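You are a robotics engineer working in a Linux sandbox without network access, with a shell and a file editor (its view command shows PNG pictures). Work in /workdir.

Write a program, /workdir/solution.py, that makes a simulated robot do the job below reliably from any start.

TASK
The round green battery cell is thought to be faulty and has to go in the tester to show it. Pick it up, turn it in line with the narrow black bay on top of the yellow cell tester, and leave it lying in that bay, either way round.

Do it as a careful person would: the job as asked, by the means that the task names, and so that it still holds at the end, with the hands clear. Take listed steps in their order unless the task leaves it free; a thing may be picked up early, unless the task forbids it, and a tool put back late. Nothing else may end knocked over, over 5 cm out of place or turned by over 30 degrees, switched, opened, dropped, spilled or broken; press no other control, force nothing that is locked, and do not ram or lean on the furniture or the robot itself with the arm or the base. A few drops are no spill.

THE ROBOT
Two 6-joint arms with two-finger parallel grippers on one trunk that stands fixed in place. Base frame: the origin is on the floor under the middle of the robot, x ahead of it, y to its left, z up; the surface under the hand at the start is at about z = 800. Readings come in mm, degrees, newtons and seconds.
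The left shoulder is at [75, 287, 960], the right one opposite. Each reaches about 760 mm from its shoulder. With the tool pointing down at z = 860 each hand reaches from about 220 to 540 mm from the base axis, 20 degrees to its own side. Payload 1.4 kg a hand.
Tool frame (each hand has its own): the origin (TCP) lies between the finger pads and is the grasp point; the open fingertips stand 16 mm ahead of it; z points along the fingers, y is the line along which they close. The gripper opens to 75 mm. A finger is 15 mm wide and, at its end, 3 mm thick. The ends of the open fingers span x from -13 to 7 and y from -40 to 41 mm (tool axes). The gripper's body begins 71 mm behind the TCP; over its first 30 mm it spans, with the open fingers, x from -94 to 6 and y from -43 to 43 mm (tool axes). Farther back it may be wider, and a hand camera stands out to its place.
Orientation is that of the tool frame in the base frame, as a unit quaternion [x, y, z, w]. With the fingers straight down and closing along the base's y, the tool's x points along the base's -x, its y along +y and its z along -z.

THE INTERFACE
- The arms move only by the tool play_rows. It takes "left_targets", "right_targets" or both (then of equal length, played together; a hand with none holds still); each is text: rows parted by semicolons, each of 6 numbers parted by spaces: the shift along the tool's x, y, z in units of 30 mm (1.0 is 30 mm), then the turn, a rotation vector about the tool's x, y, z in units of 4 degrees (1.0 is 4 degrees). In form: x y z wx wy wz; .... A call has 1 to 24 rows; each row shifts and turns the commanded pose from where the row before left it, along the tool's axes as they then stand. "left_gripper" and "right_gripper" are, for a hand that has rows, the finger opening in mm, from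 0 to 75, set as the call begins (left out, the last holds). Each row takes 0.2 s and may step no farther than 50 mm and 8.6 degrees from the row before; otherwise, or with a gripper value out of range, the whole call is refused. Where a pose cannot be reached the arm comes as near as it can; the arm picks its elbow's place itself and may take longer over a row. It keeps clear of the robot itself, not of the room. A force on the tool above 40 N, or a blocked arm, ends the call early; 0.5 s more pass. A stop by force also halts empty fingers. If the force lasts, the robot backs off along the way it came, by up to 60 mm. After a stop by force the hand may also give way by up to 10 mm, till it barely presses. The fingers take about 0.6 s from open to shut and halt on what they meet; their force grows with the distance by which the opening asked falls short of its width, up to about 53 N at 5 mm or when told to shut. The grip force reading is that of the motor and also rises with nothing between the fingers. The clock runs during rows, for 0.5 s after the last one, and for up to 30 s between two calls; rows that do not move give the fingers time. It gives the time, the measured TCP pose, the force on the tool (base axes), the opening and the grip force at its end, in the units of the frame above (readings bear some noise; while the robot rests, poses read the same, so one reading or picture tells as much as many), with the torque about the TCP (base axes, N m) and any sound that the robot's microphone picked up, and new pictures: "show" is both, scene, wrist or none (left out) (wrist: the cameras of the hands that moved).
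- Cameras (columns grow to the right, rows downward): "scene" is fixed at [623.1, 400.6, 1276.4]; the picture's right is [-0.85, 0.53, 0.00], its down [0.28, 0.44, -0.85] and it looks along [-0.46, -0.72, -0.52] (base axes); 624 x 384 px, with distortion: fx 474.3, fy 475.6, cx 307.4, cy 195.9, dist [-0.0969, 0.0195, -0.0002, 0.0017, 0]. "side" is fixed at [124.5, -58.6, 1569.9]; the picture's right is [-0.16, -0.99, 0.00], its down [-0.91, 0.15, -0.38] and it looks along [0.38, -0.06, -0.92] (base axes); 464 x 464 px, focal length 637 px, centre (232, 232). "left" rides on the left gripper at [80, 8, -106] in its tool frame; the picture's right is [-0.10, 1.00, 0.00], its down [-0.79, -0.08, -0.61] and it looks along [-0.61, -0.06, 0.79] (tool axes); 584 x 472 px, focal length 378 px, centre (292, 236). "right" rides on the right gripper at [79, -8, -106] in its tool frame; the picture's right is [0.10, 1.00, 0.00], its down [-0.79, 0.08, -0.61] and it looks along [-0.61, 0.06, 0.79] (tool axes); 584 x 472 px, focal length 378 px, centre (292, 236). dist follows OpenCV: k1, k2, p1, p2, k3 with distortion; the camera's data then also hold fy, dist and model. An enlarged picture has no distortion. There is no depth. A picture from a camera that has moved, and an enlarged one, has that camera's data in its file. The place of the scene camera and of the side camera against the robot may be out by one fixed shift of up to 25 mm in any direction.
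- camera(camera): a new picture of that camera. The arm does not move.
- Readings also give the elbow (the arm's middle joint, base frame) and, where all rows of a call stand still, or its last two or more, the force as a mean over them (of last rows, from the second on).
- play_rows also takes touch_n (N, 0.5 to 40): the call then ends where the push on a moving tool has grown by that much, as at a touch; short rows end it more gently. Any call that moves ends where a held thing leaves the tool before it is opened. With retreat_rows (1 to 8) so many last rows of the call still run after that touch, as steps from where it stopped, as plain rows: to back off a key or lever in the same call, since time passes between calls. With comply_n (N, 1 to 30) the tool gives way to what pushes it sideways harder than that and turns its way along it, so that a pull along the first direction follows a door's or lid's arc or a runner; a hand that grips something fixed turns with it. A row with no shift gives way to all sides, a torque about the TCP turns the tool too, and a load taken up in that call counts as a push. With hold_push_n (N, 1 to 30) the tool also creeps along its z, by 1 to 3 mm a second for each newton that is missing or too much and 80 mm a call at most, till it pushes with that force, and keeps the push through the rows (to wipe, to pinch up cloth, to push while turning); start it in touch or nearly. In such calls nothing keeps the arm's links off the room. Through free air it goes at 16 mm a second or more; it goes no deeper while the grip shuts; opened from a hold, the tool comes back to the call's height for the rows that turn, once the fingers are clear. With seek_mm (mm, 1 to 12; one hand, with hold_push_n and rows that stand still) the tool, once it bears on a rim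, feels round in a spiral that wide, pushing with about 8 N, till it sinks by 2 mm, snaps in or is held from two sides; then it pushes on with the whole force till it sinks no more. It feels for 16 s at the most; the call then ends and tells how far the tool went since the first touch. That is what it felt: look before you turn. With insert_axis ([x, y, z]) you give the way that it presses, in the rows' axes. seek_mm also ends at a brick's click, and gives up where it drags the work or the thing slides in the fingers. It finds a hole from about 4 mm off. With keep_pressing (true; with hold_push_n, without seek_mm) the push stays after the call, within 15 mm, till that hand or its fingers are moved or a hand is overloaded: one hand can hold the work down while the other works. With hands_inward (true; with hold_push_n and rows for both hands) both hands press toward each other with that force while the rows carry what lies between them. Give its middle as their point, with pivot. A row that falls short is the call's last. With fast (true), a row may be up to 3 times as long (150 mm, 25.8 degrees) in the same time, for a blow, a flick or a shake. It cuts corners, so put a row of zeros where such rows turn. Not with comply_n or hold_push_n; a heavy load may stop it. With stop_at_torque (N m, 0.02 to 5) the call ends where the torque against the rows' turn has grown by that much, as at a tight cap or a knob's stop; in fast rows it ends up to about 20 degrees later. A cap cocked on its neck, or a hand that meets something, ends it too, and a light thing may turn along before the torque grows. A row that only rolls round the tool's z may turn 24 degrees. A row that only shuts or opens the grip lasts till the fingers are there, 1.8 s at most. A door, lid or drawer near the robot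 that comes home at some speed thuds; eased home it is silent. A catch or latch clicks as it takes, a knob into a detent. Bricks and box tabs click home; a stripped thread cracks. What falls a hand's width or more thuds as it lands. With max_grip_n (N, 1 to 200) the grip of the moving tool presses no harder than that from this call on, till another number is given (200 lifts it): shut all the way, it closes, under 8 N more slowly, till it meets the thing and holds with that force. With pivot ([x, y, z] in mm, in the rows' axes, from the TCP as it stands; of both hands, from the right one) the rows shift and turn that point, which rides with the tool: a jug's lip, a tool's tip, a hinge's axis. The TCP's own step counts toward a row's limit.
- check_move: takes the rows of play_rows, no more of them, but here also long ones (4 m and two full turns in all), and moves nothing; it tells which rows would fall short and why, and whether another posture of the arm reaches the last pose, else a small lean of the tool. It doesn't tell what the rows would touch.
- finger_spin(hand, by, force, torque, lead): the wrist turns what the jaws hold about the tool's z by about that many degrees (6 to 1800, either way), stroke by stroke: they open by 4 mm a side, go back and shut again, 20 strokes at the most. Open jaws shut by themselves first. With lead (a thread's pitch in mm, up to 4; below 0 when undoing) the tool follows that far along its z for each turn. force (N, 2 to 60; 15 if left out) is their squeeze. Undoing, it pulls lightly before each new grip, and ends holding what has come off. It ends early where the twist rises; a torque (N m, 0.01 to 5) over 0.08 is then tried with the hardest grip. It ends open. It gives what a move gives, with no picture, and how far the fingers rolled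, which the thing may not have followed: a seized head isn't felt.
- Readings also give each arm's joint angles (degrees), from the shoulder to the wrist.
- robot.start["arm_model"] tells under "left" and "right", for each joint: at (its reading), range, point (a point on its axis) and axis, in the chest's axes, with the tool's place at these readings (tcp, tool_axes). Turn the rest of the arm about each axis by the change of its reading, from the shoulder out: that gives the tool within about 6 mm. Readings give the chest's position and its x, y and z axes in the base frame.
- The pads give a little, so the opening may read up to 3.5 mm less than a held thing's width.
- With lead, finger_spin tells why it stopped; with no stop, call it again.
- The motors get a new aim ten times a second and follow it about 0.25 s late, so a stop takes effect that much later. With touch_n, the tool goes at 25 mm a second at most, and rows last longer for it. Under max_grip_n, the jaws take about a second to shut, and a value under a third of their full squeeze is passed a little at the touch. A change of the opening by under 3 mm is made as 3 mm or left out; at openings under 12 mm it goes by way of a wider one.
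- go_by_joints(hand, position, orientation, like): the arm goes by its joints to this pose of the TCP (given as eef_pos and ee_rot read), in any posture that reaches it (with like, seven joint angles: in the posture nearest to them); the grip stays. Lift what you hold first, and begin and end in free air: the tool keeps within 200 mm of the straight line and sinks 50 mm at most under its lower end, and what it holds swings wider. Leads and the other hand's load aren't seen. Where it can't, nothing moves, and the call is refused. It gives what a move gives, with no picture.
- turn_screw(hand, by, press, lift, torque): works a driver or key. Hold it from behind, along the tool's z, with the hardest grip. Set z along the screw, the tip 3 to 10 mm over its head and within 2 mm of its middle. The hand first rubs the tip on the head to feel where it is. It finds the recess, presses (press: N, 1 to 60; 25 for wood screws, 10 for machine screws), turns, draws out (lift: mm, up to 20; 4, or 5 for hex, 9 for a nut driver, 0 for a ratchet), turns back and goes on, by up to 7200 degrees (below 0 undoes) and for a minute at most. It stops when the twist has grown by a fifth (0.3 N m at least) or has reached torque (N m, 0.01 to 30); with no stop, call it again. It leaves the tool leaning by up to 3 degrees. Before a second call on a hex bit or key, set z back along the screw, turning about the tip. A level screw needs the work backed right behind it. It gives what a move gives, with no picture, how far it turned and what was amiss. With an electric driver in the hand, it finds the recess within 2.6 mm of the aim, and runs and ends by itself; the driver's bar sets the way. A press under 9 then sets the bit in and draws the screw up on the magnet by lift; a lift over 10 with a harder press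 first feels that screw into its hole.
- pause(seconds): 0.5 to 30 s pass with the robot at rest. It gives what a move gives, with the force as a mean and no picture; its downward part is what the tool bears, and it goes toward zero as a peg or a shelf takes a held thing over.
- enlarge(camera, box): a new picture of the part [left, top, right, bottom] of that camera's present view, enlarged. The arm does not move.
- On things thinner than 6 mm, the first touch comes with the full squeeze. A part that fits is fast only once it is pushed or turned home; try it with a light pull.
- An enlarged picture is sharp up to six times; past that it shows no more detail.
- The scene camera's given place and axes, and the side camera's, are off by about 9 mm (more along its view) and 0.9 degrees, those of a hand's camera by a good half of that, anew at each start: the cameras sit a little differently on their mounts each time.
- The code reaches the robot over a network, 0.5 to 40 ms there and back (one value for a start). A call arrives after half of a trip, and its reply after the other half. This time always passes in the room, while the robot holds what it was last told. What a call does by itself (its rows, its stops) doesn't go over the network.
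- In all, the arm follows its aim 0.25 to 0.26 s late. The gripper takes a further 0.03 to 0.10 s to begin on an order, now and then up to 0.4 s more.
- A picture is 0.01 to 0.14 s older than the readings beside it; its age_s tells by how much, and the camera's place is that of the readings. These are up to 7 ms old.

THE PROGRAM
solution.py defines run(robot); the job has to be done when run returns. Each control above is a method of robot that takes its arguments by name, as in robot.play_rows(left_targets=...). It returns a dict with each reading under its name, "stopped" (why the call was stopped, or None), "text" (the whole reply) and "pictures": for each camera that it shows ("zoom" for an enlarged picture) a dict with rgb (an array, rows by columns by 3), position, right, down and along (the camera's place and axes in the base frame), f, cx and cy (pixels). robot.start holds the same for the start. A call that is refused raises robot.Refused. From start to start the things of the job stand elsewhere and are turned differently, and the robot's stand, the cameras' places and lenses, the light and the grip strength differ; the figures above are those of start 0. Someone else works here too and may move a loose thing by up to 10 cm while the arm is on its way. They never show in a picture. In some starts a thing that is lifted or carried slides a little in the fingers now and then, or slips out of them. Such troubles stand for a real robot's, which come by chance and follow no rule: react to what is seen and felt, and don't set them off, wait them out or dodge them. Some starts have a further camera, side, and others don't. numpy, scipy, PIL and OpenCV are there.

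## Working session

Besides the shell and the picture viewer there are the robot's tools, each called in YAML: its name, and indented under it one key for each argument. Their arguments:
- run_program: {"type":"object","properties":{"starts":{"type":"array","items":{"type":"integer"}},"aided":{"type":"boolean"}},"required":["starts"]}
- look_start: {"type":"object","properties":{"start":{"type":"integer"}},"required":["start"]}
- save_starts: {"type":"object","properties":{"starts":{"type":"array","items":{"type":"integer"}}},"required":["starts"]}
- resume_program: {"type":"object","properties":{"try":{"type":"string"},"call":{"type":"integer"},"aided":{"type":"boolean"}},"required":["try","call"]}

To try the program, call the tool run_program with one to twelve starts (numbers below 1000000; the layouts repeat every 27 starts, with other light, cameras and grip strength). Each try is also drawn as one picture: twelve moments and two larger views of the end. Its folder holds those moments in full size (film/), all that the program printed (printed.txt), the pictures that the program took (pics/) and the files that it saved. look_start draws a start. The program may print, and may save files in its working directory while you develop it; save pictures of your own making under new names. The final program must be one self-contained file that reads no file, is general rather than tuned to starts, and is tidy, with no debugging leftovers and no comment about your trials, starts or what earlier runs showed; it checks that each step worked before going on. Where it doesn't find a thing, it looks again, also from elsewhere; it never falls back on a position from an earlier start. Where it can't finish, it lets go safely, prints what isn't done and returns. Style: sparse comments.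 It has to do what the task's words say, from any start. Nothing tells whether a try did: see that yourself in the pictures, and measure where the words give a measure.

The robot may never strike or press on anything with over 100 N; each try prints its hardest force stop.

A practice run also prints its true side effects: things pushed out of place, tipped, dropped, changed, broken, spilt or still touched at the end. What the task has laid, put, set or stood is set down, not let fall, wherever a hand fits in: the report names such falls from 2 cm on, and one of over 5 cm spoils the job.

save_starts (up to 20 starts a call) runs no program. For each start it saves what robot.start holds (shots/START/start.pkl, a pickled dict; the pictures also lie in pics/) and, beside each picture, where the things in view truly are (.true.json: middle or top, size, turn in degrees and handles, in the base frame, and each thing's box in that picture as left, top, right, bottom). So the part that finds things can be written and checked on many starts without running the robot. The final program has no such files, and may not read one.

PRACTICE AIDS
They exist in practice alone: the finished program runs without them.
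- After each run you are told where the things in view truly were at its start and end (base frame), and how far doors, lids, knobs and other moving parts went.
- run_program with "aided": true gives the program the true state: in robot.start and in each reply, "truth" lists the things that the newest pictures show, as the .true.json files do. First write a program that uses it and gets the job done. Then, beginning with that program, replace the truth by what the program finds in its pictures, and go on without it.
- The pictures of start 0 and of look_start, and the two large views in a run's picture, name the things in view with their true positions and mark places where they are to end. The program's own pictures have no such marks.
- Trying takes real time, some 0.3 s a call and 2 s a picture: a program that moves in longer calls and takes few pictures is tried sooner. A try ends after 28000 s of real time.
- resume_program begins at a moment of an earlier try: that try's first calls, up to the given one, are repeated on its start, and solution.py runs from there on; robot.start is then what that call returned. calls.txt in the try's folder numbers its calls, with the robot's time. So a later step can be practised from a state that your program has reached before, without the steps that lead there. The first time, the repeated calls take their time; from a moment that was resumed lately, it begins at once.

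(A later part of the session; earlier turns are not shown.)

```bash
cd /workdir && ls && ls runs | tail -30 && cat src/a_head.py && cat src/d_job.py
```

```text
dev
pics
runs
shots
solution.py
src
src_v1
src_v2
start0
017_start10
017_start20
018_start20
019_start108
019_start109
019_start110
019_start111
019_start112
019_start113
019_start114
019_start115
019_start116
020_start117
020_start118
020_start119
020_start120
020_start121
020_start122
020_start123
020_start124
020_start125
021_start126
021_start127
021_start128
021_start129
021_start130
021_start131
021_start132
021_start133
021_start134
"""Pick up the green cell and lay it in the bay of the yellow tester.

Lengths are in mm, angles in degrees, poses are 4x4 matrices. The arms' readings are
too coarse for the bay, so the last millimetres are steered by the hand's camera.
"""
import collections
import copy
import itertools

import cv2
import numpy as np
from numpy.linalg import inv, norm
from scipy.ndimage import gaussian_filter1d, map_coordinates
from scipy.spatial.transform import Rotation

TABLE = 800.0
HANDS = ("left", "right")

# Tester frame: origin in the middle of the yellow top, x along the bay.
# Parts are (low corner, high corner, edge radius).
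TESTER_HEIGHT = 22.0
BODY = ((-45, -47.5, -22), (45, 47.5, 0), 6.3)
BLACK_PARTS = [
    ((-35.87, -29.8, 0.14), (7.79, -10.17, 0.15), 0.0),  # display
    ((-34.05, 12.09, 0), (30.04, 15.07, 4.94), 1.45),  # rails
    ((-34.05, 33.13, 0), (30.04, 36.11, 4.94), 1.45),
    ((-34.05, 15.0, 0), (-30.9, 33.2, 12), 1.45),  # end walls
    ((27.0, 15.0, 0), (30.04, 33.2, 12), 1.45),
]
FITTINGS = [
    ((-32, 19, 0), (-22, 29, 14.4), 0.0),  # spring contact
    ((24.5, 19, 0), (27, 29, 12), 0.0),  # fixed contact
    ((19, -28, 0), (35, -12, 5), 0.0),  # button
]
BAY = np.array([0.0, 24.1, 0.0])

# Cell frame: origin in the middle, x along the axis.
CELL_RADIUS = 7.1
CELL_HALF = 25.0
NUB = 1.3
CAP_RADIUS = 6.3
CELL_BOX = np.array(list(itertools.product((-CELL_HALF, CELL_HALF), *[(-CELL_RADIUS, CELL_RADIUS)] * 2)))

# Outline of a finger in the tool frame; y counts outward from its inner face.
FINGER = np.array([[6.7, 17.0, -34.7], [6.5, 7.6, -11.95], [6.5, 2.96, 14.6],
                   [6.4, 0.07, 14.96], [-5.96, 0.03, 14.83], [-30.5, 0.7, -14.35]])
FINGER_ROOT = np.array([[7, 33, -71], [7, 3, -71], [-78, 3, -71]])
TIP_CORNER = np.array([6.4, 0.0, 15.0])  # lowest when the tool leans
DOWN = np.diag([-1.0, 1.0, -1.0])

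WIDE, STRADDLE, LOOSE = 75.0, 27.0, 22.0  # finger openings
BITE = 3.5  # how far the fingertips reach below the cell's axis
CARRY, HOVER, ENTRY = 29.0, 24.0, 20.5  # heights of the cell's axis over the tester


class Trouble(Exception):
    """A step did not work."""


# Geometry

def frame(position=(0, 0, 0), rotation=np.eye(3)):
    pose = np.eye(4)
    pose[:3, :3], pose[:3, 3] = rotation, position
    return pose


def turn(x=0.0, y=0.0, z=0.0):
    return Rotation.from_rotvec([x, y, z], degrees=True).as_matrix()


def turn_vector(rotation):
    return Rotation.from_matrix(rotation).as_rotvec(degrees=True)


def apply(pose, points):
    return np.asarray(points, float) @ pose[:3, :3].T + pose[:3, 3]


def unit(vectors):
    return vectors / (norm(vectors, axis=-1, keepdims=True) + 1e-12)


def nudged(pose, step):
    return pose @ frame(step[:3], turn(*step[3:]))


def step_between(a, b):
    change = inv(a) @ b
    return np.r_[change[:3, 3], turn_vector(change[:3, :3])]


def shifted(pose, shift):
    return frame(pose[:3, 3] + shift, pose[:3, :3])


def raised(pose, height):
    return shifted(pose, (0, 0, height))


def backed(tool, distance):
    return nudged(tool, (0, 0, -distance, 0, 0, 0))


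def level(pose, twist=0):
    return frame(pose[:3, 3], turn(z=bearing(pose[:3, 0]) + twist))


def at_height(pose, height):
    return raised(pose, height - pose[2, 3])


def wrap(angle):
    return (angle + 180) % 360 - 180


def bearing(vector):
    return np.degrees(np.arctan2(vector[1], vector[0]))


def apart(a, b):
    return norm(a[:2, 3] - b[:2, 3])


# The job

# How far a cell may be from a guess (shift, turn): lying loose, in the fingers, in the bay, unmoved.
LYING, HELD, SEATED, FIXED = (8, 8, 8, 1, 5, 6), (3, 0.5, 3, 1, 4, 1), (1, 1, 3, 1, 3, 2), (0.03,) * 6


def grasp(cell, lean, bite=BITE, setback=7.9):
    """The tool's pose round a cell, leaning toward the cell's x."""
    rotation = turn(y=-lean) @ DOWN
    corner = np.array([(lean / 45 - 1) * setback, 0, -bite])
    return cell @ frame(corner - rotation @ TIP_CORNER, rotation)


def toward_hand(cell, tool):
    """The cell's frame, rolled so that its z points toward the hand."""
    x, y = cell[:3, 0], unit(np.cross(cell[:3, 0], tool[:3, 2]))
    return frame(cell[:3, 3], np.c_[x, y, np.cross(x, y)])


def same_way(cell, other):
    return cell @ frame(rotation=turn(z=180 * (cell[:3, 0] @ other[:3, 0] < 0)))


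class Route(collections.namedtuple("Route", "arm lean roll by_ends start end")):
    """A way for one arm to bring the cell from one pose to another."""

    @property
    def opening(self):
        return 68.0 if self.by_ends else STRADDLE

    def pick(self, cell, bite=BITE):
        if self.by_ends:
            return grasp(level(cell, 90), self.lean, bite + 0.5, 5.2)
        return grasp(level(cell) @ frame(rotation=turn(x=self.roll)), self.lean, bite)

    def place(self):
        return self._replace(roll=0, lean=0 if self.by_ends else self.lean).pick(self.end)

    def is_clear(self, margin):
        pick, place = self.pick(self.start), self.place()
        return self.arm.is_clear(raised(pick, 45), shifted(pick, (-margin, 0, -margin / 2)), raised(pick, 45),
                                 raised(place, 25), place)


class Job:
    def __init__(self, robot):
        self.robot = robot
        self.arms = [Arm(robot, side) for side in HANDS]
        self.fixed = [name for name in robot.start["pictures"] if name not in HANDS]
        self.views = [View(robot.start["pictures"][name]) for name in self.fixed]
        self.views += [arm.view(robot.start["pictures"][arm.side]) for arm in self.arms]
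        self.arm = self.route = None
        self.tester = self.cell = None  # None while their place is not known
        self.held = None  # the cell's pose in the tool frame
        self.plus = 0.0  # its sign tells at which end of the cell's x the cap is, its size how surely

    # Finding things

    def overview(self):
        self.views = [View(self.robot.camera(camera=name)["pictures"][name]) for name in self.fixed]
        self.views += [arm.look() for arm in self.arms]
        return self.views

    def lookouts(self):
        """Sets of views, from more and more places."""
        if self.route is None:
            yield self.views
        for arm in self.arms:
            arm.park()
            arm.grip(WIDE)
        yield self.overview()
        for arm in self.arms:
            for swing, reach in itertools.product((-55, -25, 5), (250, 360)):
                heading = turn(z=swing * arm.outward)
                pose = frame((*arm.shoulder[:2], TABLE + 170) + heading @ (reach, 0, 0), heading @ DOWN)
                if arm.room(pose) > 3 and arm.is_clear(pose):
                    arm.move(pose)
                    yield [arm.look()]
            arm.park()

    def find(self, spotter, views):
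        return strongest([(score, pose) for view in views for score, pose in spotter(view)
                          if min(norm(pose[:3, 3] - arm.shoulder) for arm in self.arms) < 760])

    def survey(self):
        TAG[0] = "survey"  #DBG
        lookouts = self.lookouts()
        while self.tester is None or self.cell is None:
            views = next(lookouts, None)
            if views is None:
                raise Trouble(f"the {'tester' if self.tester is None else 'green cell'} is not to be seen")
            if self.tester is None:
                self.tester = self.find(spot_testers, views)
            if self.cell is None:
                self.cell = self.find(self.cells_in, views)
        dbg("survey tester", ps(self.tester), "cell", ps(self.cell))  #DBG

    def on_tester(self, cell):
        return self.tester is not None and abs(apply(inv(self.tester), cell[:3, 3])[:2]).max() < 47

    def cells_in(self, view):
        return [spot for spot in spot_cells(view, TESTER_HEIGHT) if self.on_tester(spot[1])] or spot_cells(view)

    def sight_tester(self, view):
        """Measure the tester in a hand's view. Gives whether it is there."""
        fit = fit_tester(view, tester_guesses(view, self.tester))
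        dbg("tester", ps(fit.pose), round(fit.share, 2), fit.count)  #DBG
        SHOTS[-1].update(tester=fit.pose)  #DBG
        if fit.share < 0.6:
            return False
        self.tester, self.arm.floor = fit.pose, fit.pose[2, 3] - TESTER_HEIGHT
        return True

    def expect_tester(self, view):
        if not self.sight_tester(view):
            self.tester = self.cell = None
            raise Trouble("the tester is not where it was")

    def measure_cell(self, view, guesses, spread, ends):
        """Fit the cell, with its cap at each of these ends, in a hand's view and in an enlargement of it."""
        guesses = [toward_hand(guess, self.arm.pose) for guess in guesses]
        rough = {plus: fit_cell(view, guesses, plus, spread, (6, 14)) for plus in ends}
        close = self.arm.zoom(view, np.vstack([apply(fit.pose, CELL_BOX) for fit in rough.values()]))
        fine = {plus: fit_cell(close, [rough[plus].pose], plus, np.minimum(spread, 4), (8,)) for plus in ends}
        dbg("   fits rough", [(round(float(f.share), 2), int(f.count)) for f in rough.values()], "fine", [(round(float(f.share), 2), int(f.count)) for f in fine.values()], round(self.plus, 2))  #DBG
        return fine, close

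    def cap_end(self):
        return 1 if self.plus > 0 else -1

    def accept_cell(self, fit):
        dbg("cell", ps(fit.pose), round(fit.share, 2), round(self.plus, 2))  #DBG
        for shot in SHOTS[-2:]: shot.update(cell=fit.pose, plus=self.cap_end())  #DBG
        if fit.share < 0.45:
            self.cell = None
            raise Trouble("the cell is not where it was")
        self.cell = toward_hand(fit.pose, self.arm.pose)

    def sight_lying(self, view, guesses):
        """Measure the loose cell, and learn at which end its cap is."""
        ends = (-1, 1) if abs(self.plus) < 0.5 else (self.cap_end(),)
        fits, close = self.measure_cell(view, guesses, LYING, ends)
        if len(ends) > 1:
            self.plus += cap_likeness(close, fits[1], 1) - cap_likeness(close, fits[-1], -1)
        self.accept_cell(fits[self.cap_end()])

    def sight_held(self, view):
        """Measure how the cell lies in the fingers, where it may have slid."""
        if not self.holding():
            raise Trouble("the cell has left the fingers")
        before = self.arm.pose @ self.held
        slides = itertools.product((0, -6, 6), (0, -12, 12))
        guesses = [nudged(before, (x, 0, 0, 0, pitch, 0)) for x, pitch in slides]
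        fits, close = self.measure_cell(view, guesses, HELD, (self.cap_end(),))
        fit = fits[self.cap_end()]
        # Mirror images in the contacts can spoil a fit, so a poor one counts only where the cell has clearly moved.
        if fit.share < 0.85:
            unmoved = fit_cell(close, [before], self.cap_end(), FIXED, (4,))
            dbg("unmoved", round(unmoved.share, 2))  #DBG
            fit = unmoved if unmoved.share > min(0.55, fit.share - 0.1) else fit
        self.accept_cell(fit)
        self.held = inv(self.arm.pose) @ self.cell
        dbg("held", ps(self.held), self.arm.opening)  #DBG

    def holding(self):
        return self.held is not None and self.arm.opening > 9

    def bay(self, height=CELL_RADIUS):
        """The cell's pose in or over the bay, the way round that the route has it."""
        pose = self.tester @ frame(BAY + (0, 0, height))
        return pose if self.route is None else same_way(pose, self.route.end)

    def offset(self):
        """The cell against the bay: x, y, the height of its axis, and its slant."""
        cell = inv(self.bay(0)) @ self.cell
        dbg("OFFSET", ps(cell))  #DBG
        return (*cell[:3, 3], np.degrees(np.arcsin(min(norm(cell[1:3, 0]), 1))))

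    # Planning

    def lying(self, cell, arm):
        return at_height(level(cell), arm.floor + TESTER_HEIGHT * self.on_tester(cell) + CELL_RADIUS)

    def fouls_tester(self, route):
        edge = np.linspace(FINGER[:-1], FINGER[1:], 10).reshape(-1, 3) + (0, route.opening / 2, 0)
        points = apply(route.pick(route.start), np.vstack([edge, edge * (1, -1, 1)]))
        low = points[points[:, 2] < route.arm.floor + TESTER_HEIGHT - 3]
        return (abs(apply(inv(level(self.tester)), low)[:, :2]) < BODY[1][:2]).all(axis=1).any()

    def routes(self, arms, start, end):
        """Each way to bring the cell from start to end, with its room to the joints' limits; best first."""
        styles = [(0, False), (-10, False), (10, False)] + [(0, True)] * (not self.on_tester(end))
        found = []
        for arm, lean, (roll, by_ends), flip in itertools.product(arms, range(0, 46, 5), styles, (0, 180)):
            ways = [Route(arm, lean, roll, by_ends, self.lying(level(start, flip), arm),
                          self.lying(level(end, twist), arm)) for twist in (0, 180)]
            if roll == flip == 0:
                end_rooms = [arm.room(way.place(), raised(way.place(), 25)) for way in ways]
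            route, pick = ways[np.argmax(end_rooms)], ways[0].pick(ways[0].start)
            room = min(arm.room(pick, raised(pick, 45)), max(end_rooms)) - 50 * self.fouls_tester(route)
            # A hand that leans far carries its camera low over what stands behind the cell.
            crowded = lean >= 30 and room > 0 and clutter(self.views, pick @ arm.mount, 30) > 0.16
            cost = lean + abs(roll) + 5 * by_ends + 30 * crowded - 4 * min(room, 10) - 0.1 * room
            found.append((cost, room, route))
        return [entry[1:] for entry in sorted(found, key=lambda entry: entry[0])]

    def best_route(self, arms, start, end, margins=(12, 6, 3)):
        candidates = [route for room, route in self.routes(arms, start, end) if room > 2][:24]
        return next((route for margin in margins for route in candidates if route.is_clear(margin)), None)

    def free_spots(self, near):
        views = self.overview()
        spots = [frame((x, y, TABLE + CELL_RADIUS)) for x in range(290, 411, 40) for y in range(-210, 211, 35)]
        spots = [spot for spot in spots if apart(spot, self.tester) > 125]
        return sorted(spots, key=lambda spot: max(clutter(views, spot, 56), 0.2) + apart(spot, near) / 2000)[:12]

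    def plan(self):
        """Choose a route to the bay, or else to a free spot from which one leads there."""
        route = self.best_route(self.arms, self.cell, self.bay())
        if route is None:
            for spot in self.free_spots(self.cell):
                if self.best_route(self.arms, spot, self.bay()):
                    route = self.best_route(self.arms, self.cell, spot)
                if route:
                    break
        # If none is open, the least bad one still leads to a closer look.
        self.route = route or self.routes(self.arms, self.cell, self.bay())[0][1]
        self.arm = self.route.arm
        dbg("plan", route is not None, self.arm.side, self.route[1:4], ps(self.route.start), ps(self.route.end))  #DBG

    # Steps

    def go_over(self, cell, distance):
        poses = (backed(self.route._replace(lean=lean, roll=0).pick(cell), distance)
                 for lean in range(self.route.lean, 61, 5))
        pose = next((pose for pose in poses if self.arm.room(pose) > 3), None)
        if pose is None:
            raise Trouble("the hand cannot get a view")
        self.arm.move(pose)

    def visit_tester(self):
        TAG[0] = "tester"  #DBG
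        self.arm.grip(WIDE)
        for distance in (90, 60):
            self.go_over(self.lying(self.bay(), self.arm), distance)
            self.expect_tester(self.arm.look())
        self.arm.withdraw(100)

    def visit_cell(self, final):
        """Look at the cell from near by, and fit the route to where it truly lies."""
        TAG[0] = "cell"  #DBG
        arm = self.arm
        for _ in range(4):
            before = self.route
            if abs(arm.opening - before.opening) > 3:
                arm.grip(before.opening)
            self.go_over(before.start, 90)
            view, self.plus = arm.look(), 0.0
            self.sight_lying(view, [same_way(pose, before.start) for _, pose in self.cells_in(view)] or [before.start])
            if not self.on_tester(self.cell):
                arm.floor = self.cell[2, 3] - CELL_RADIUS
            route = self.best_route([arm], self.cell, self.bay() if final else before.end, (6, 3, 0))
            if route is None:
                raise Trouble("the arm cannot bring the cell to the bay")
            self.route = route
            dbg("refined", self.route[1:4], ps(self.route.start), ps(self.route.end))  #DBG
            if (apart(before.start, route.start) < 30 and before.start[:3, 0] @ route.start[:3, 0] > 0.9
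                    and route.by_ends == before.by_ends):
                return
        raise Trouble("the cell does not lie still")

    def pick(self):
        TAG[0] = "pick"  #DBG
        arm, route = self.arm, self.route
        # On the tester the fingertips stay above its rails and its button.
        bite = 1.0 if self.on_tester(self.cell) else BITE
        for tries in range(8):
            goal = route.pick(self.cell, bite)
            miss = (arm.pose[:3, 3] - goal[:3, 3]) @ level(self.cell)[:3, :3]
            off_line = step_between(goal, arm.pose)
            dbg("miss", miss.round(1), off_line.round(1))  #DBG
            if norm(miss / (3, 2, 1)) < 0.8 + 0.15 * tries:
                break
            if abs(off_line[0]) < 6 and abs(off_line[1]) < 3.5 and off_line[2] > -35:
                arm.settle(goal, 0.8, 10)
            else:
                arm.settle(backed(goal, 26), 1.5, 15)
            self.sight_lying(arm.look(), [self.cell])
        else:
            raise Trouble("the fingers do not get round the cell")
        self.held = inv(arm.pose) @ self.cell
        self.held[1, 3] = 0
        arm.grip(0)
        dbg("gripped", arm.opening, arm.reply[arm.side + "_finger_force"], arm.force)  #DBG
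        if not -4.5 < arm.opening - 2 * (CELL_HALF if route.by_ends else CELL_RADIUS) < 2:
            self.held = self.cell = None
            arm.grip(route.opening)
            raise Trouble("the fingers did not close on the cell")

    def lift(self):
        """Bring the fingertips straight up to where the cell clears the tester."""
        rise = self.arm.floor + TESTER_HEIGHT + CARRY - BITE - apply(self.arm.pose, TIP_CORNER)[2]
        if rise > 3:
            self.arm.settle(raised(self.arm.pose, rise), 4, 12)

    def toward(self, tool):
        """A pose as seen against the tester, with the way there freed of the camera's tilt."""
        here, upright = self.arm.pose[:3, 3], level(self.tester)[:3, :3] @ self.tester[:3, :3].T
        return frame(here + upright @ (tool[:3, 3] - here), tool[:3, :3])

    def carry(self):
        """Bring the cell over the bay; follow the tester if it has been moved. Gives the view there."""
        TAG[0] = "carry"  #DBG
        for _ in range(3):
            self.lift()
            bay = at_height(self.bay(), max(self.tester[2, 3], self.arm.floor + TESTER_HEIGHT) + CARRY)
            self.arm.settle(bay @ inv(self.held), 4, 20)
            view = self.arm.look()
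            if self.sight_tester(view):
                return view
            tester = self.find(spot_testers, self.overview())
            if tester is None:
                break
            self.tester = tester
        raise Trouble("the tester is not where it was")

    def line_up(self):
        view = self.carry()
        TAG[0] = "line"  #DBG
        for tries in range(14):
            self.sight_held(view)
            slide = step_between(grasp(np.eye(4), self.route.lean), inv(self.held))
            if abs(slide[0]) > 10 or abs(slide[4]) > 18:
                raise Trouble("the cell has slid too far in the fingers")
            x, y, z, slant = self.offset()
            aside = np.hypot(x, 0.8 * y)
            if aside < 0.7 + 0.08 * tries and slant < 1.5 + 0.2 * tries and z < ENTRY + 2:
                return
            height = ENTRY if aside < 3 and slant < 3 else HOVER if aside < 8 else CARRY
            self.arm.settle(self.toward(self.bay(height) @ inv(self.held)), 0.6, 8)
            view = self.arm.look()
            if not self.sight_tester(view):
                view = self.carry()
        raise Trouble("the cell does not come in line with the bay")

    def insert(self):
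        for force in (7, 9, 11):
            self.line_up()
            TAG[0] = "insert"  #DBG
            self.arm.press(self.toward(self.bay(CELL_RADIUS + 2) @ inv(self.held)), force)
            if self.holding() and self.sight_tester(self.arm.look()):
                self.cell = self.arm.pose @ self.held
                x, y, z, _ = self.offset()
                if z < CELL_RADIUS + 5.5 and np.hypot(x, y) < 3.5:
                    self.release(LOOSE)
                    return
        raise Trouble("the cell does not go into the bay")

    def release(self, opening):
        self.cell, self.held = self.arm.pose @ self.held, None
        self.arm.grip(opening)
        self.arm.settle(raised(self.arm.pose, 22), 3, 8)

    def seat(self):
        """The rails stop the fingers short of the bay's floor, so their tips press the cell home."""
        TAG[0] = "seat"  #DBG
        arm = self.arm

        def tips_on(height):
            return self.toward(grasp(self.bay(height), self.route.lean, -CELL_RADIUS))

        arm.grip(0)
        height = max(self.offset()[2], CELL_RADIUS) + 7
        for tries in range(6):
            arm.settle(tips_on(height), 0.8, 10)
            self.expect_tester(arm.look())
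            miss = (arm.pose[:3, 3] - tips_on(height)[:3, 3]) @ self.tester[:3, :3]
            dbg("tips", miss.round(1))  #DBG
            if norm(miss[:2] / (3, 1)) < 1 + 0.2 * tries:
                break
        else:
            raise Trouble("the fingertips do not get over the cell")
        arm.press(tips_on(CELL_RADIUS - 3), 10)
        dbg("tips after", (arm.pose[:3, 3] - tips_on(CELL_RADIUS)[:3, 3]).round(1))  #DBG
        arm.settle(raised(arm.pose, 22), 3, 8)

    def verify(self):
        TAG[0] = "verify"  #DBG
        self.arm.grip(WIDE)
        view = self.arm.look()
        self.expect_tester(view)
        fits = self.measure_cell(view, [self.bay()], SEATED, (-1, 1))[0]
        self.accept_cell(max(fits.values(), key=lambda fit: fit.share))
        x, y, z, slant = self.offset()
        if abs(x) > 3 or abs(y) > 2.5 or z > CELL_RADIUS + 1.4 or slant > 4:
            raise Trouble("the cell does not lie flat in the bay")

    def set_down(self, spots):
        """Lay the cell on the first of these spots that the arm can reach, or else where it is."""
        TAG[0] = "down"  #DBG
        arm = self.arm
        self.lift()
        cells = [self.lying(level(spot, twist), arm) for spot in spots for twist in (0, 180)]
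        tools = [cell @ inv(self.held) for cell in cells] + [self.route._replace(end=cell).place() for cell in cells]
        for tool in tools:
            if arm.room(tool, raised(tool, 45)) > 2 and arm.is_clear(raised(tool, 45), tool):
                arm.settle(raised(tool, TESTER_HEIGHT + CARRY - CELL_RADIUS), 4, 20)
                arm.settle(raised(tool, 15), 3, 10)
                break
        arm.press(raised(arm.pose, -70), 3)
        self.release(self.route.opening)

    def let_go(self):
        if self.holding():
            self.lift()
            self.set_down(self.free_spots(self.arm.pose))
        if self.held is not None:
            self.held = self.cell = None

    def attempt(self):
        """One round of the job. Gives whether the cell then lies in the bay."""
        self.let_go()
        self.survey()
        for arm in self.arms:
            arm.park()
            arm.grip(STRADDLE)
        self.plan()
        final = self.on_tester(self.route.end)
        if final:
            self.visit_tester()
        self.visit_cell(final)
        x, y, z, slant = self.offset()
        if abs(x) > 2.5 or abs(y) > 3 or z > ENTRY or slant > 8:
            self.pick()
            if not final:
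                self.set_down([self.route.end])
                return False
            self.insert()
        self.seat()
        self.verify()
        return True


def run(robot):
    job = Job(robot)
    done, reason = False, "the cell did not reach the bay"
    for _ in range(10):
        try:
            done = job.attempt()
        except (Trouble, robot.Refused) as trouble:
            reason = trouble
            dbg("TROUBLE", trouble); print("trouble:", trouble)  #DBG
        except Exception: dump(); raise  #DBG
        if done:
            break
    for step in [job.let_go] + [arm.withdraw for arm in job.arms]:
        try:
            step()
        except (Trouble, robot.Refused) as trouble:
            print(f"The hands may not be clear: {trouble}.")
    print("The green cell lies in the tester's bay." if done else f"Not done: {reason}.")
    dump()  #DBG
```

```bash
cd /workdir && cat src/b_vision.py
```

```text
# Vision

Fit = collections.namedtuple("Fit", "pose share count")  # share and count of the outline's points that fit


class View:
    """A picture and its camera; `hidden` marks the pixels that the gripper covers."""

    def __init__(self, picture, pose=None, floor=TABLE):
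        self.rgb, self.floor = np.asarray(picture["rgb"], np.float32), floor
        axes = np.array([picture["right"], picture["down"], picture["along"]]).T
        given = frame(picture["position"], Rotation.from_matrix(axes).as_matrix())
        self.pose = given if pose is None else pose
        self.focal = np.array([picture["f"], picture.get("fy", picture["f"])])
        self.centre = np.array([picture["cx"], picture["cy"]])
        self.dist = picture.get("dist")
        self.hidden = np.zeros(self.rgb.shape[:2], np.uint8)
        red, green, blue = cv2.split(self.rgb)
        self.bright = self.rgb.max(axis=2)
        # Blur mixes light, not grey values, so edges are sought in fields nearer to light.
        self.yellow = 255 * (self.rgb / 255) ** 1.6 @ np.float32([0.5, 0.5, -1])
        self.green = np.maximum(1200 * ((green / 255) ** 2.2 - (red / 255) ** 2.2), -80)
        self.is_yellow = (green - 2 * blue > 12 - 0.1 * red) & (green > 0.62 * red) & (green < 1.1 * red)
        self.is_green = (green > 1.3 * red + 5) & (green > 1.08 * blue + 2)
        self.is_black = (green < 125) & (np.minimum(red, blue) > 0.86 * green - 2)

    def project(self, points):
        local = apply(inv(self.pose), points)
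        xy = local[..., :2] / np.maximum(local[..., 2:], 1.0)
        if self.dist is not None:
            r2 = np.minimum((xy ** 2).sum(axis=-1, keepdims=True), 1.5)
            xy = xy * (1 + self.dist[0] * r2 + self.dist[1] * r2 ** 2)
        return xy * self.focal + self.centre

    def shows(self, pixels, border=0):
        size = np.array(self.hidden.shape[::-1])
        inside = ((pixels >= border) & (pixels < size - border)).all(axis=-1)
        index = np.clip(pixels, 0, size - 1).astype(int)
        return inside & (self.hidden[index[..., 1], index[..., 0]] == 0)

    def hide(self, points):
        hull = cv2.convexHull(np.clip(self.project(points), -2e4, 2e4).astype(np.int32))
        cv2.fillConvexPoly(self.hidden, hull, 1)

    def hide_gripper(self, tool, opening):
        rim = np.array(list(itertools.product((-1, 1), repeat=3))) * (1.0, 0.7, 1.0)
        for side in (-1, 1):
            for part in (FINGER[1:], np.vstack([FINGER[[0, 1, 4, 5]], FINGER_ROOT])):
                corners = (part + (0, opening / 2, 0)) * (1, side, 1)
                self.hide(apply(tool, (corners[:, None] + rim).reshape(-1, 3)))
        self.hide(apply(tool, list(itertools.product((-94, 8), (-70, 70), (-66, -95)))))

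    def from_above(self, mask, corner, size, height, cell):
        """The mask as a map of the level plane at that height, and where the map is seen."""
        x, y = (corner[i] + cell * np.arange(int(size[i] / cell)) for i in (0, 1))
        pixels = self.project(np.stack(np.broadcast_arrays(x[None], y[:, None], height), axis=-1))
        seen = self.shows(pixels)
        where = np.clip(pixels - 0.5, -9, 9999).astype(np.float32)
        return cv2.remap(mask.astype(np.float32), where, None, cv2.INTER_LINEAR) * seen, seen


def blobs(view, mask, height):
    """Points on the level plane at that height, for each patch of the mask."""
    corner, cell = np.array([60.0, -650.0]), 2.0
    plan = view.from_above(mask, corner, (840, 1300), height, cell)[0] > 0.4
    plan = cv2.morphologyEx(plan.astype(np.uint8), cv2.MORPH_CLOSE, np.ones((3, 3), np.uint8))
    count, labels, stats, _ = cv2.connectedComponentsWithStats(plan)
    return [np.argwhere(labels == k)[:, ::-1] * cell + corner
            for k in range(1, count) if stats[k, cv2.CC_STAT_AREA] >= 40]


def spot_cells(view, support=0.0):
    """Rough (score, pose) of each green patch that is shaped like a cell lying that far over the table."""
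    found, height = [], view.floor + support + CELL_RADIUS
    for points in blobs(view, view.is_green, height):
        middle = points.mean(axis=0)
        sight = np.r_[middle, height] - view.pose[:3, 3]
        smear = sight[:2] / sight[2] * CELL_RADIUS / 2
        spread, axes = np.linalg.eigh(np.cov(points.T) - np.outer(smear, smear))
        width, length = np.sqrt(12 * np.maximum(spread, 1))
        filled = 4 * len(points) / (12 * np.sqrt(np.linalg.det(np.cov(points.T))) + 1)
        misfit = np.array([np.log(length / 49) / 0.25, np.log(width / 14) / 0.4, max(0, 0.95 - filled) / 0.15])
        score = np.exp(-misfit @ misfit / 2)
        if score > 0.05:
            found.append((score, frame((*middle, height), turn(z=bearing(axes[:, 1])))))
    return found


def tester_pattern(yaw, cell):
    """The tester from above: positive where it is yellow, negative where it is not."""
    steps = np.arange(-76, 76.1, cell)
    x, y = np.moveaxis(np.stack(np.meshgrid(steps, steps), axis=-1) @ turn(z=yaw)[:2, :2], -1, 0)
    pattern = np.where((abs(x) < 53) & (abs(y) < 55.5), -0.7, 0.0)
    for (low, high, _), weight in [(BODY, 1.0)] + [(part, -2.5) for part in BLACK_PARTS + FITTINGS]:
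        pattern[(x > low[0]) & (x < high[0]) & (y > low[1]) & (y < high[1])] = weight
    return (pattern / abs(pattern).sum()).astype(np.float32)


def spot_testers(view, heights=(0,)):
    """Rough (score, pose) of each yellow patch that is patterned like the tester."""
    cell, found = 2.0, []
    patterns = {yaw: tester_pattern(yaw, cell) for yaw in range(-180, 180, 6)}
    top = view.floor + TESTER_HEIGHT
    for points in blobs(view, view.is_yellow, top):
        if len(points) * cell ** 2 < 1500:
            continue
        matches = []
        for height in top + np.array(heights, float):
            eye = view.pose[:3, 3]
            middle = eye[:2] + (points.mean(axis=0) - eye[:2]) * (eye[2] - height) / (eye[2] - top)
            plan, seen = view.from_above(view.is_yellow, middle - 116, (234, 234), height, cell)
            for yaw, pattern in patterns.items():
                scores = cv2.matchTemplate((2 * plan - seen).astype(np.float32), pattern, cv2.TM_CCORR)
                _, score, _, at = cv2.minMaxLoc(scores)
                matches.append((score, frame((*(middle - 40 + cell * np.array(at)), height), turn(z=yaw))))
        found.append(max(matches, key=lambda match: match[0]))
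    return [match for match in found if match[0] > 0.25]


def strongest(sightings):
    """The sighting that most others agree with, moved to their middle; None if there is none."""
    if not sightings:
        return None
    groups = [[(score, other) for score, other in sightings if apart(pose, other) < 60] for _, pose in sightings]
    group = max(groups, key=lambda members: sum(score for score, _ in members))
    middle = np.average([pose[:3, 3] for _, pose in group], axis=0, weights=[score ** 3 for score, _ in group])
    return frame(middle, max(group, key=lambda member: member[0])[1][:3, :3])


def clutter(views, spot, size):
    """How far the table round a spot departs from one colour, in the view where it is plainest."""
    steps, rates = np.linspace(-size, size, 25), [1.0]
    for view in views:
        pixels = view.project(list(itertools.product(spot[0, 3] + steps, spot[1, 3] + steps, [view.floor])))
        if view.shows(pixels).all():
            colours = view.rgb[pixels[:, 1].astype(int), pixels[:, 0].astype(int)]
            usual = np.median(colours, axis=0)
            rates.append(np.percentile(norm(colours - usual, axis=1), 99) / (norm(usual) + 1))
    return min(rates)


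def sight_normals(points, tangents, outward, eye):
    normals = unit(np.cross(tangents, points - eye))
    return normals * np.sign((normals * outward).sum(axis=-1, keepdims=True))


def grazing_normals(offset, radius):
    """Both normals of a circle at which lines from a point at this offset touch it."""
    ratio = min(radius / norm(offset), 0.999)
    x, y = unit(offset)
    return [ratio * np.array([x, y]) + side * np.sqrt(1 - ratio ** 2) * np.array([-y, x]) for side in (-1, 1)]


def box_outline(part, eye):
    low, high, radius = np.add(part[0], part[2]), np.subtract(part[1], part[2]), part[2]
    points, normals = [np.zeros((0, 3))], [np.zeros((0, 3))]
    for axis, *signs in itertools.product(range(3), (-1, 1), (-1, 1)):
        across = [i for i in range(3) if i != axis]
        if high[axis] - low[axis] < 4 or (radius > 0 and axis < 2 and signs[1] < 0):
            continue
        corner = np.where(np.array(signs) > 0, high[across], low[across])
        for normal in grazing_normals(eye[across] - corner, radius):
            if (normal * signs).min() >= 0:
                line = np.zeros((2, int((high[axis] - low[axis]) / 1.5), 3))
                line[0, :, axis] = low[axis] + np.linspace(0.06, 0.94, line.shape[1]) * (high - low)[axis]
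                line[0][:, across], line[1][:, across] = corner + radius * normal, normal
                points.append(line[0])
                normals.append(line[1])
    return np.vstack(points), np.vstack(normals)


def in_line_with(part, points, eye, margin):
    rays = points - eye + 1e-9
    near, far = (np.subtract(part[0], margin) - eye) / rays, (np.add(part[1], margin) - eye) / rays
    return np.minimum(near, far).max(axis=1) < np.maximum(near, far).min(axis=1)


def tester_outline(eye):
    points, normals = [], []
    for part in [BODY] + BLACK_PARTS:
        edge, outward = box_outline(part, eye)
        free = np.ones(len(edge), bool)
        for other in BLACK_PARTS + FITTINGS:
            if other is not part:
                free &= ~in_line_with(other, edge, eye, 0.8)
        points.append(edge[free])
        normals.append(outward[free] * (1 if part is BODY else -1))
    return np.vstack(points), np.vstack(normals)


def cell_outline(eye, plus):
    """Border of the green sleeve; `plus` (1 or -1) tells at which end the metal cap is."""
    ends = {end: end * (CELL_HALF - (NUB if end == plus else 0)) for end in (-1, 1)}
    along = np.linspace(ends[-1] + 2, ends[1] - 2, 24)
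    points, normals = [], []
    for normal in grazing_normals(eye[1:], CELL_RADIUS):
        points.append(np.c_[along, np.tile(CELL_RADIUS * normal, (len(along), 1))])
        normals.append(np.tile(np.r_[0, normal], (len(along), 1)))
    for end, x in ends.items():
        facing = (eye[0] - x) * end > 0
        behind = facing and end != plus
        angles = np.radians(bearing(eye[1:]) + 180 * behind + np.linspace(-55, 55, 14))
        radial = np.c_[0 * angles, np.cos(angles), np.sin(angles)]
        rim = (x, 0, 0) + radial * (CAP_RADIUS if facing and end == plus else CELL_RADIUS - 0.3)
        points.append(rim)
        normals.append(sight_normals(rim, np.cross((1, 0, 0), radial), (end, 0, 0), eye))
    return np.vstack(points), np.vstack(normals)


def finger_outline(eye, opening):
    points, normals = [], []
    for side in (-1, 1):
        corners = (FINGER + (0, opening / 2, 0)) * (1, side, 1)
        for a, b, count, inward in ((0, 1, 10, (0, -side, 0)), (1, 2, 10, (0, -side, 0)), (2, 3, 2, (0, 0, -1)),
                                    (3, 4, 5, (0, side, 0)), (4, 5, 14, (0, side, 0))):
            line = corners[a] + np.linspace(0, 1, count + 4)[2:-2, None] * (corners[b] - corners[a])
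            points.append(line)
            normals.append(sight_normals(line, corners[b] - corners[a], inward, eye))
    return np.vstack(points), np.vstack(normals)


def find_edges(view, field, foreign, outline, pose, reach):
    """For each outline point in sight: how far (pixels) off it the field falls, and how a step moves it.

    Falls that begin on a pixel marked in `foreign` belong to something else.
    """
    to_camera = inv(view.pose) @ pose
    points, normals = outline(inv(to_camera)[:3, 3])
    local, pixels = apply(to_camera, points), view.project(apply(pose, points))
    across = unit((normals @ to_camera[:3, :3].T)[:, :2])
    depth = np.maximum(local[:, 2:], 1.0)
    pull = np.c_[across, -(across * local[:, :2] / depth).sum(axis=1)] * view.focal[0] / depth @ to_camera[:3, :3]
    slope = np.c_[pull, np.radians(np.cross(points, pull))]

    offsets = np.arange(-reach - 3, reach + 3.01, 0.25)
    where = pixels[:, None] + offsets[:, None] * across[:, None]
    profile = map_coordinates(field, [where[..., 1] - 0.5, where[..., 0] - 0.5], order=1, mode="nearest")
    fall = -4 * gaussian_filter1d(profile, 3, order=1, axis=1)
    fall[~view.shows(where)] = 0
    inside = where - 2.5 * across[:, None] - 0.5
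    own = ~map_coordinates(foreign, [inside[..., 1], inside[..., 0]], order=0, mode="nearest")
    rows = np.arange(len(points))
    best = 12 + (own * fall * (1 - 0.3 * abs(offsets) / reach))[:, 12:-12].argmax(axis=1)
    best += np.stack([fall[rows, best + k] for k in (-1, 0, 1)]).argmax(axis=0) - 1
    before, peak, after = (fall[rows, best + k] for k in (-1, 0, 1))
    miss = offsets[best] + np.clip(0.125 * (before - after) / (before - 2 * peak + after - 1e-9), -0.2, 0.2)
    seen = view.shows(pixels + 2 * across, 2) & view.shows(pixels - 2 * across, 2)
    sharp = own[rows, best] & (peak > 5) & (peak >= np.maximum(before, after))
    view.debug = (pixels[seen], (pixels + miss[:, None] * across)[seen & sharp])  #DBG
    return miss[seen], slope[seen], sharp[seen]


def fit_outline(view, field, foreign, outline, guess, spread, reaches):
    """Refine a pose until the outline lies on the edges of a field."""
    pose, stiffness = guess, 1 / np.square(spread)
    for reach in reaches:
        miss, slope, sharp = find_edges(view, field, foreign, outline, pose, reach)
        step, drift = np.zeros(6), step_between(guess, pose)
        for scale in reach * np.array([1, 0.5, 0.3, 0.2, 0.2]):
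            weight = sharp / (scale ** 2 + (miss - slope @ step) ** 2)
            step = np.linalg.solve(slope.T * weight @ slope + np.diag(stiffness),
                                   slope.T @ (weight * miss) - stiffness * drift)
        pose = nudged(pose, step)
    fits = sharp & (abs(miss - slope @ step) < 0.4 * reach)
    return Fit(pose, fits.sum() / max(len(fits), 1), fits.sum())


def fit_fingers(view, tool, opening):
    """Where the tool truly is in a hand's picture."""
    to_camera = inv(view.pose) @ tool
    points, normals = finger_outline(inv(to_camera)[:3, 3], opening)
    across = unit((normals @ to_camera[:3, :3].T)[:, :2])
    span = np.arange(-15, 15.1)
    shifts = np.array(list(itertools.product(span, span, span[::2]))) @ view.pose[:3, :3].T
    u, v = np.moveaxis(view.project(apply(tool, points) + shifts[:, None]).astype(int), -1, 0)
    rise_v, rise_u = np.gradient(cv2.GaussianBlur(view.bright, (0, 0), 2))
    at = v.clip(0, rise_v.shape[0] - 1), u.clip(0, rise_v.shape[1] - 1)
    scores = np.clip(-rise_u[at] * across[:, 0] - rise_v[at] * across[:, 1], -3, 8).mean(axis=1)
    return fit_outline(view, view.bright, view.is_green, lambda eye: finger_outline(eye, opening),
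                       shifted(tool, shifts[scores.argmax()]), (3, 3, 3, 0.3, 0.3, 0.3), (5, 3, 2))


def fit_tester(view, guesses):
    """The first good fit from these guesses, or else the best."""
    view, fits = copy.copy(view), []
    view.hidden = view.hidden | cv2.dilate(view.is_green.astype(np.uint8), np.ones((7, 7)))
    for guess in guesses:
        fit = fit_outline(view, view.yellow, view.is_green, tester_outline, guess, (10, 10, 10, 4, 4, 5),
                          (14, 10, 7, 4, 2.5, 2))
        fits.append(fit._replace(share=fit.share * (fit.count > 60)))
        if fit.share > 0.8 and fit.count > 100:
            break
    return max(fits, key=lambda fit: fit.share)


def tester_guesses(view, expected):
    """Where the tester should be, then where its colour is, also for a camera that tilts unread."""
    yield expected
    for tilt in ((0, 0), (0, -7), (0, 7), (-7, 0), (7, 0)):
        tilted = copy.copy(view)
        tilted.pose = frame(view.pose[:3, 3], turn(*tilt) @ view.pose[:3, :3])
        for _, pose in spot_testers(tilted, range(-40, 41, 10)):
            yield view.pose @ inv(tilted.pose) @ pose


def fit_cell(view, guesses, plus, spread, reaches):
    """The first good fit, or else the best, from these guesses and search widths."""
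    fits = []
    for reach, guess in itertools.product(reaches, guesses):
        fit = fit_outline(view, view.green, view.is_black, lambda eye: cell_outline(eye, plus), guess, spread,
                          np.geomspace(reach, 3.2, 5))
        fits.append(fit._replace(share=fit.share * (fit.count > 15)))
        if fit.share > 0.85 and fit.count > 20:
            break
    return max(fits, key=lambda fit: fit.share)


def cap_likeness(view, fit, plus):
    """How well the outline and the colour of the nearer end bear out a cap at that end."""
    end = np.sign(apply(inv(fit.pose), view.pose[:3, 3])[0])
    ring = [turn(x=angle) @ (end * (CELL_HALF - NUB * (end == plus)), 4, 0) for angle in range(0, 360, 15)]
    pixels = view.project(apply(fit.pose, ring))
    u, v = pixels[view.shows(pixels)].astype(int).T
    red, green, _ = cv2.split(view.rgb)
    tint = (green - red) / (green + red + 10)
    greenish = tint[v, u] > np.median(tint) + 0.07
    return fit.share - 0.4 * (greenish == (end == plus)).sum() / len(ring)
```

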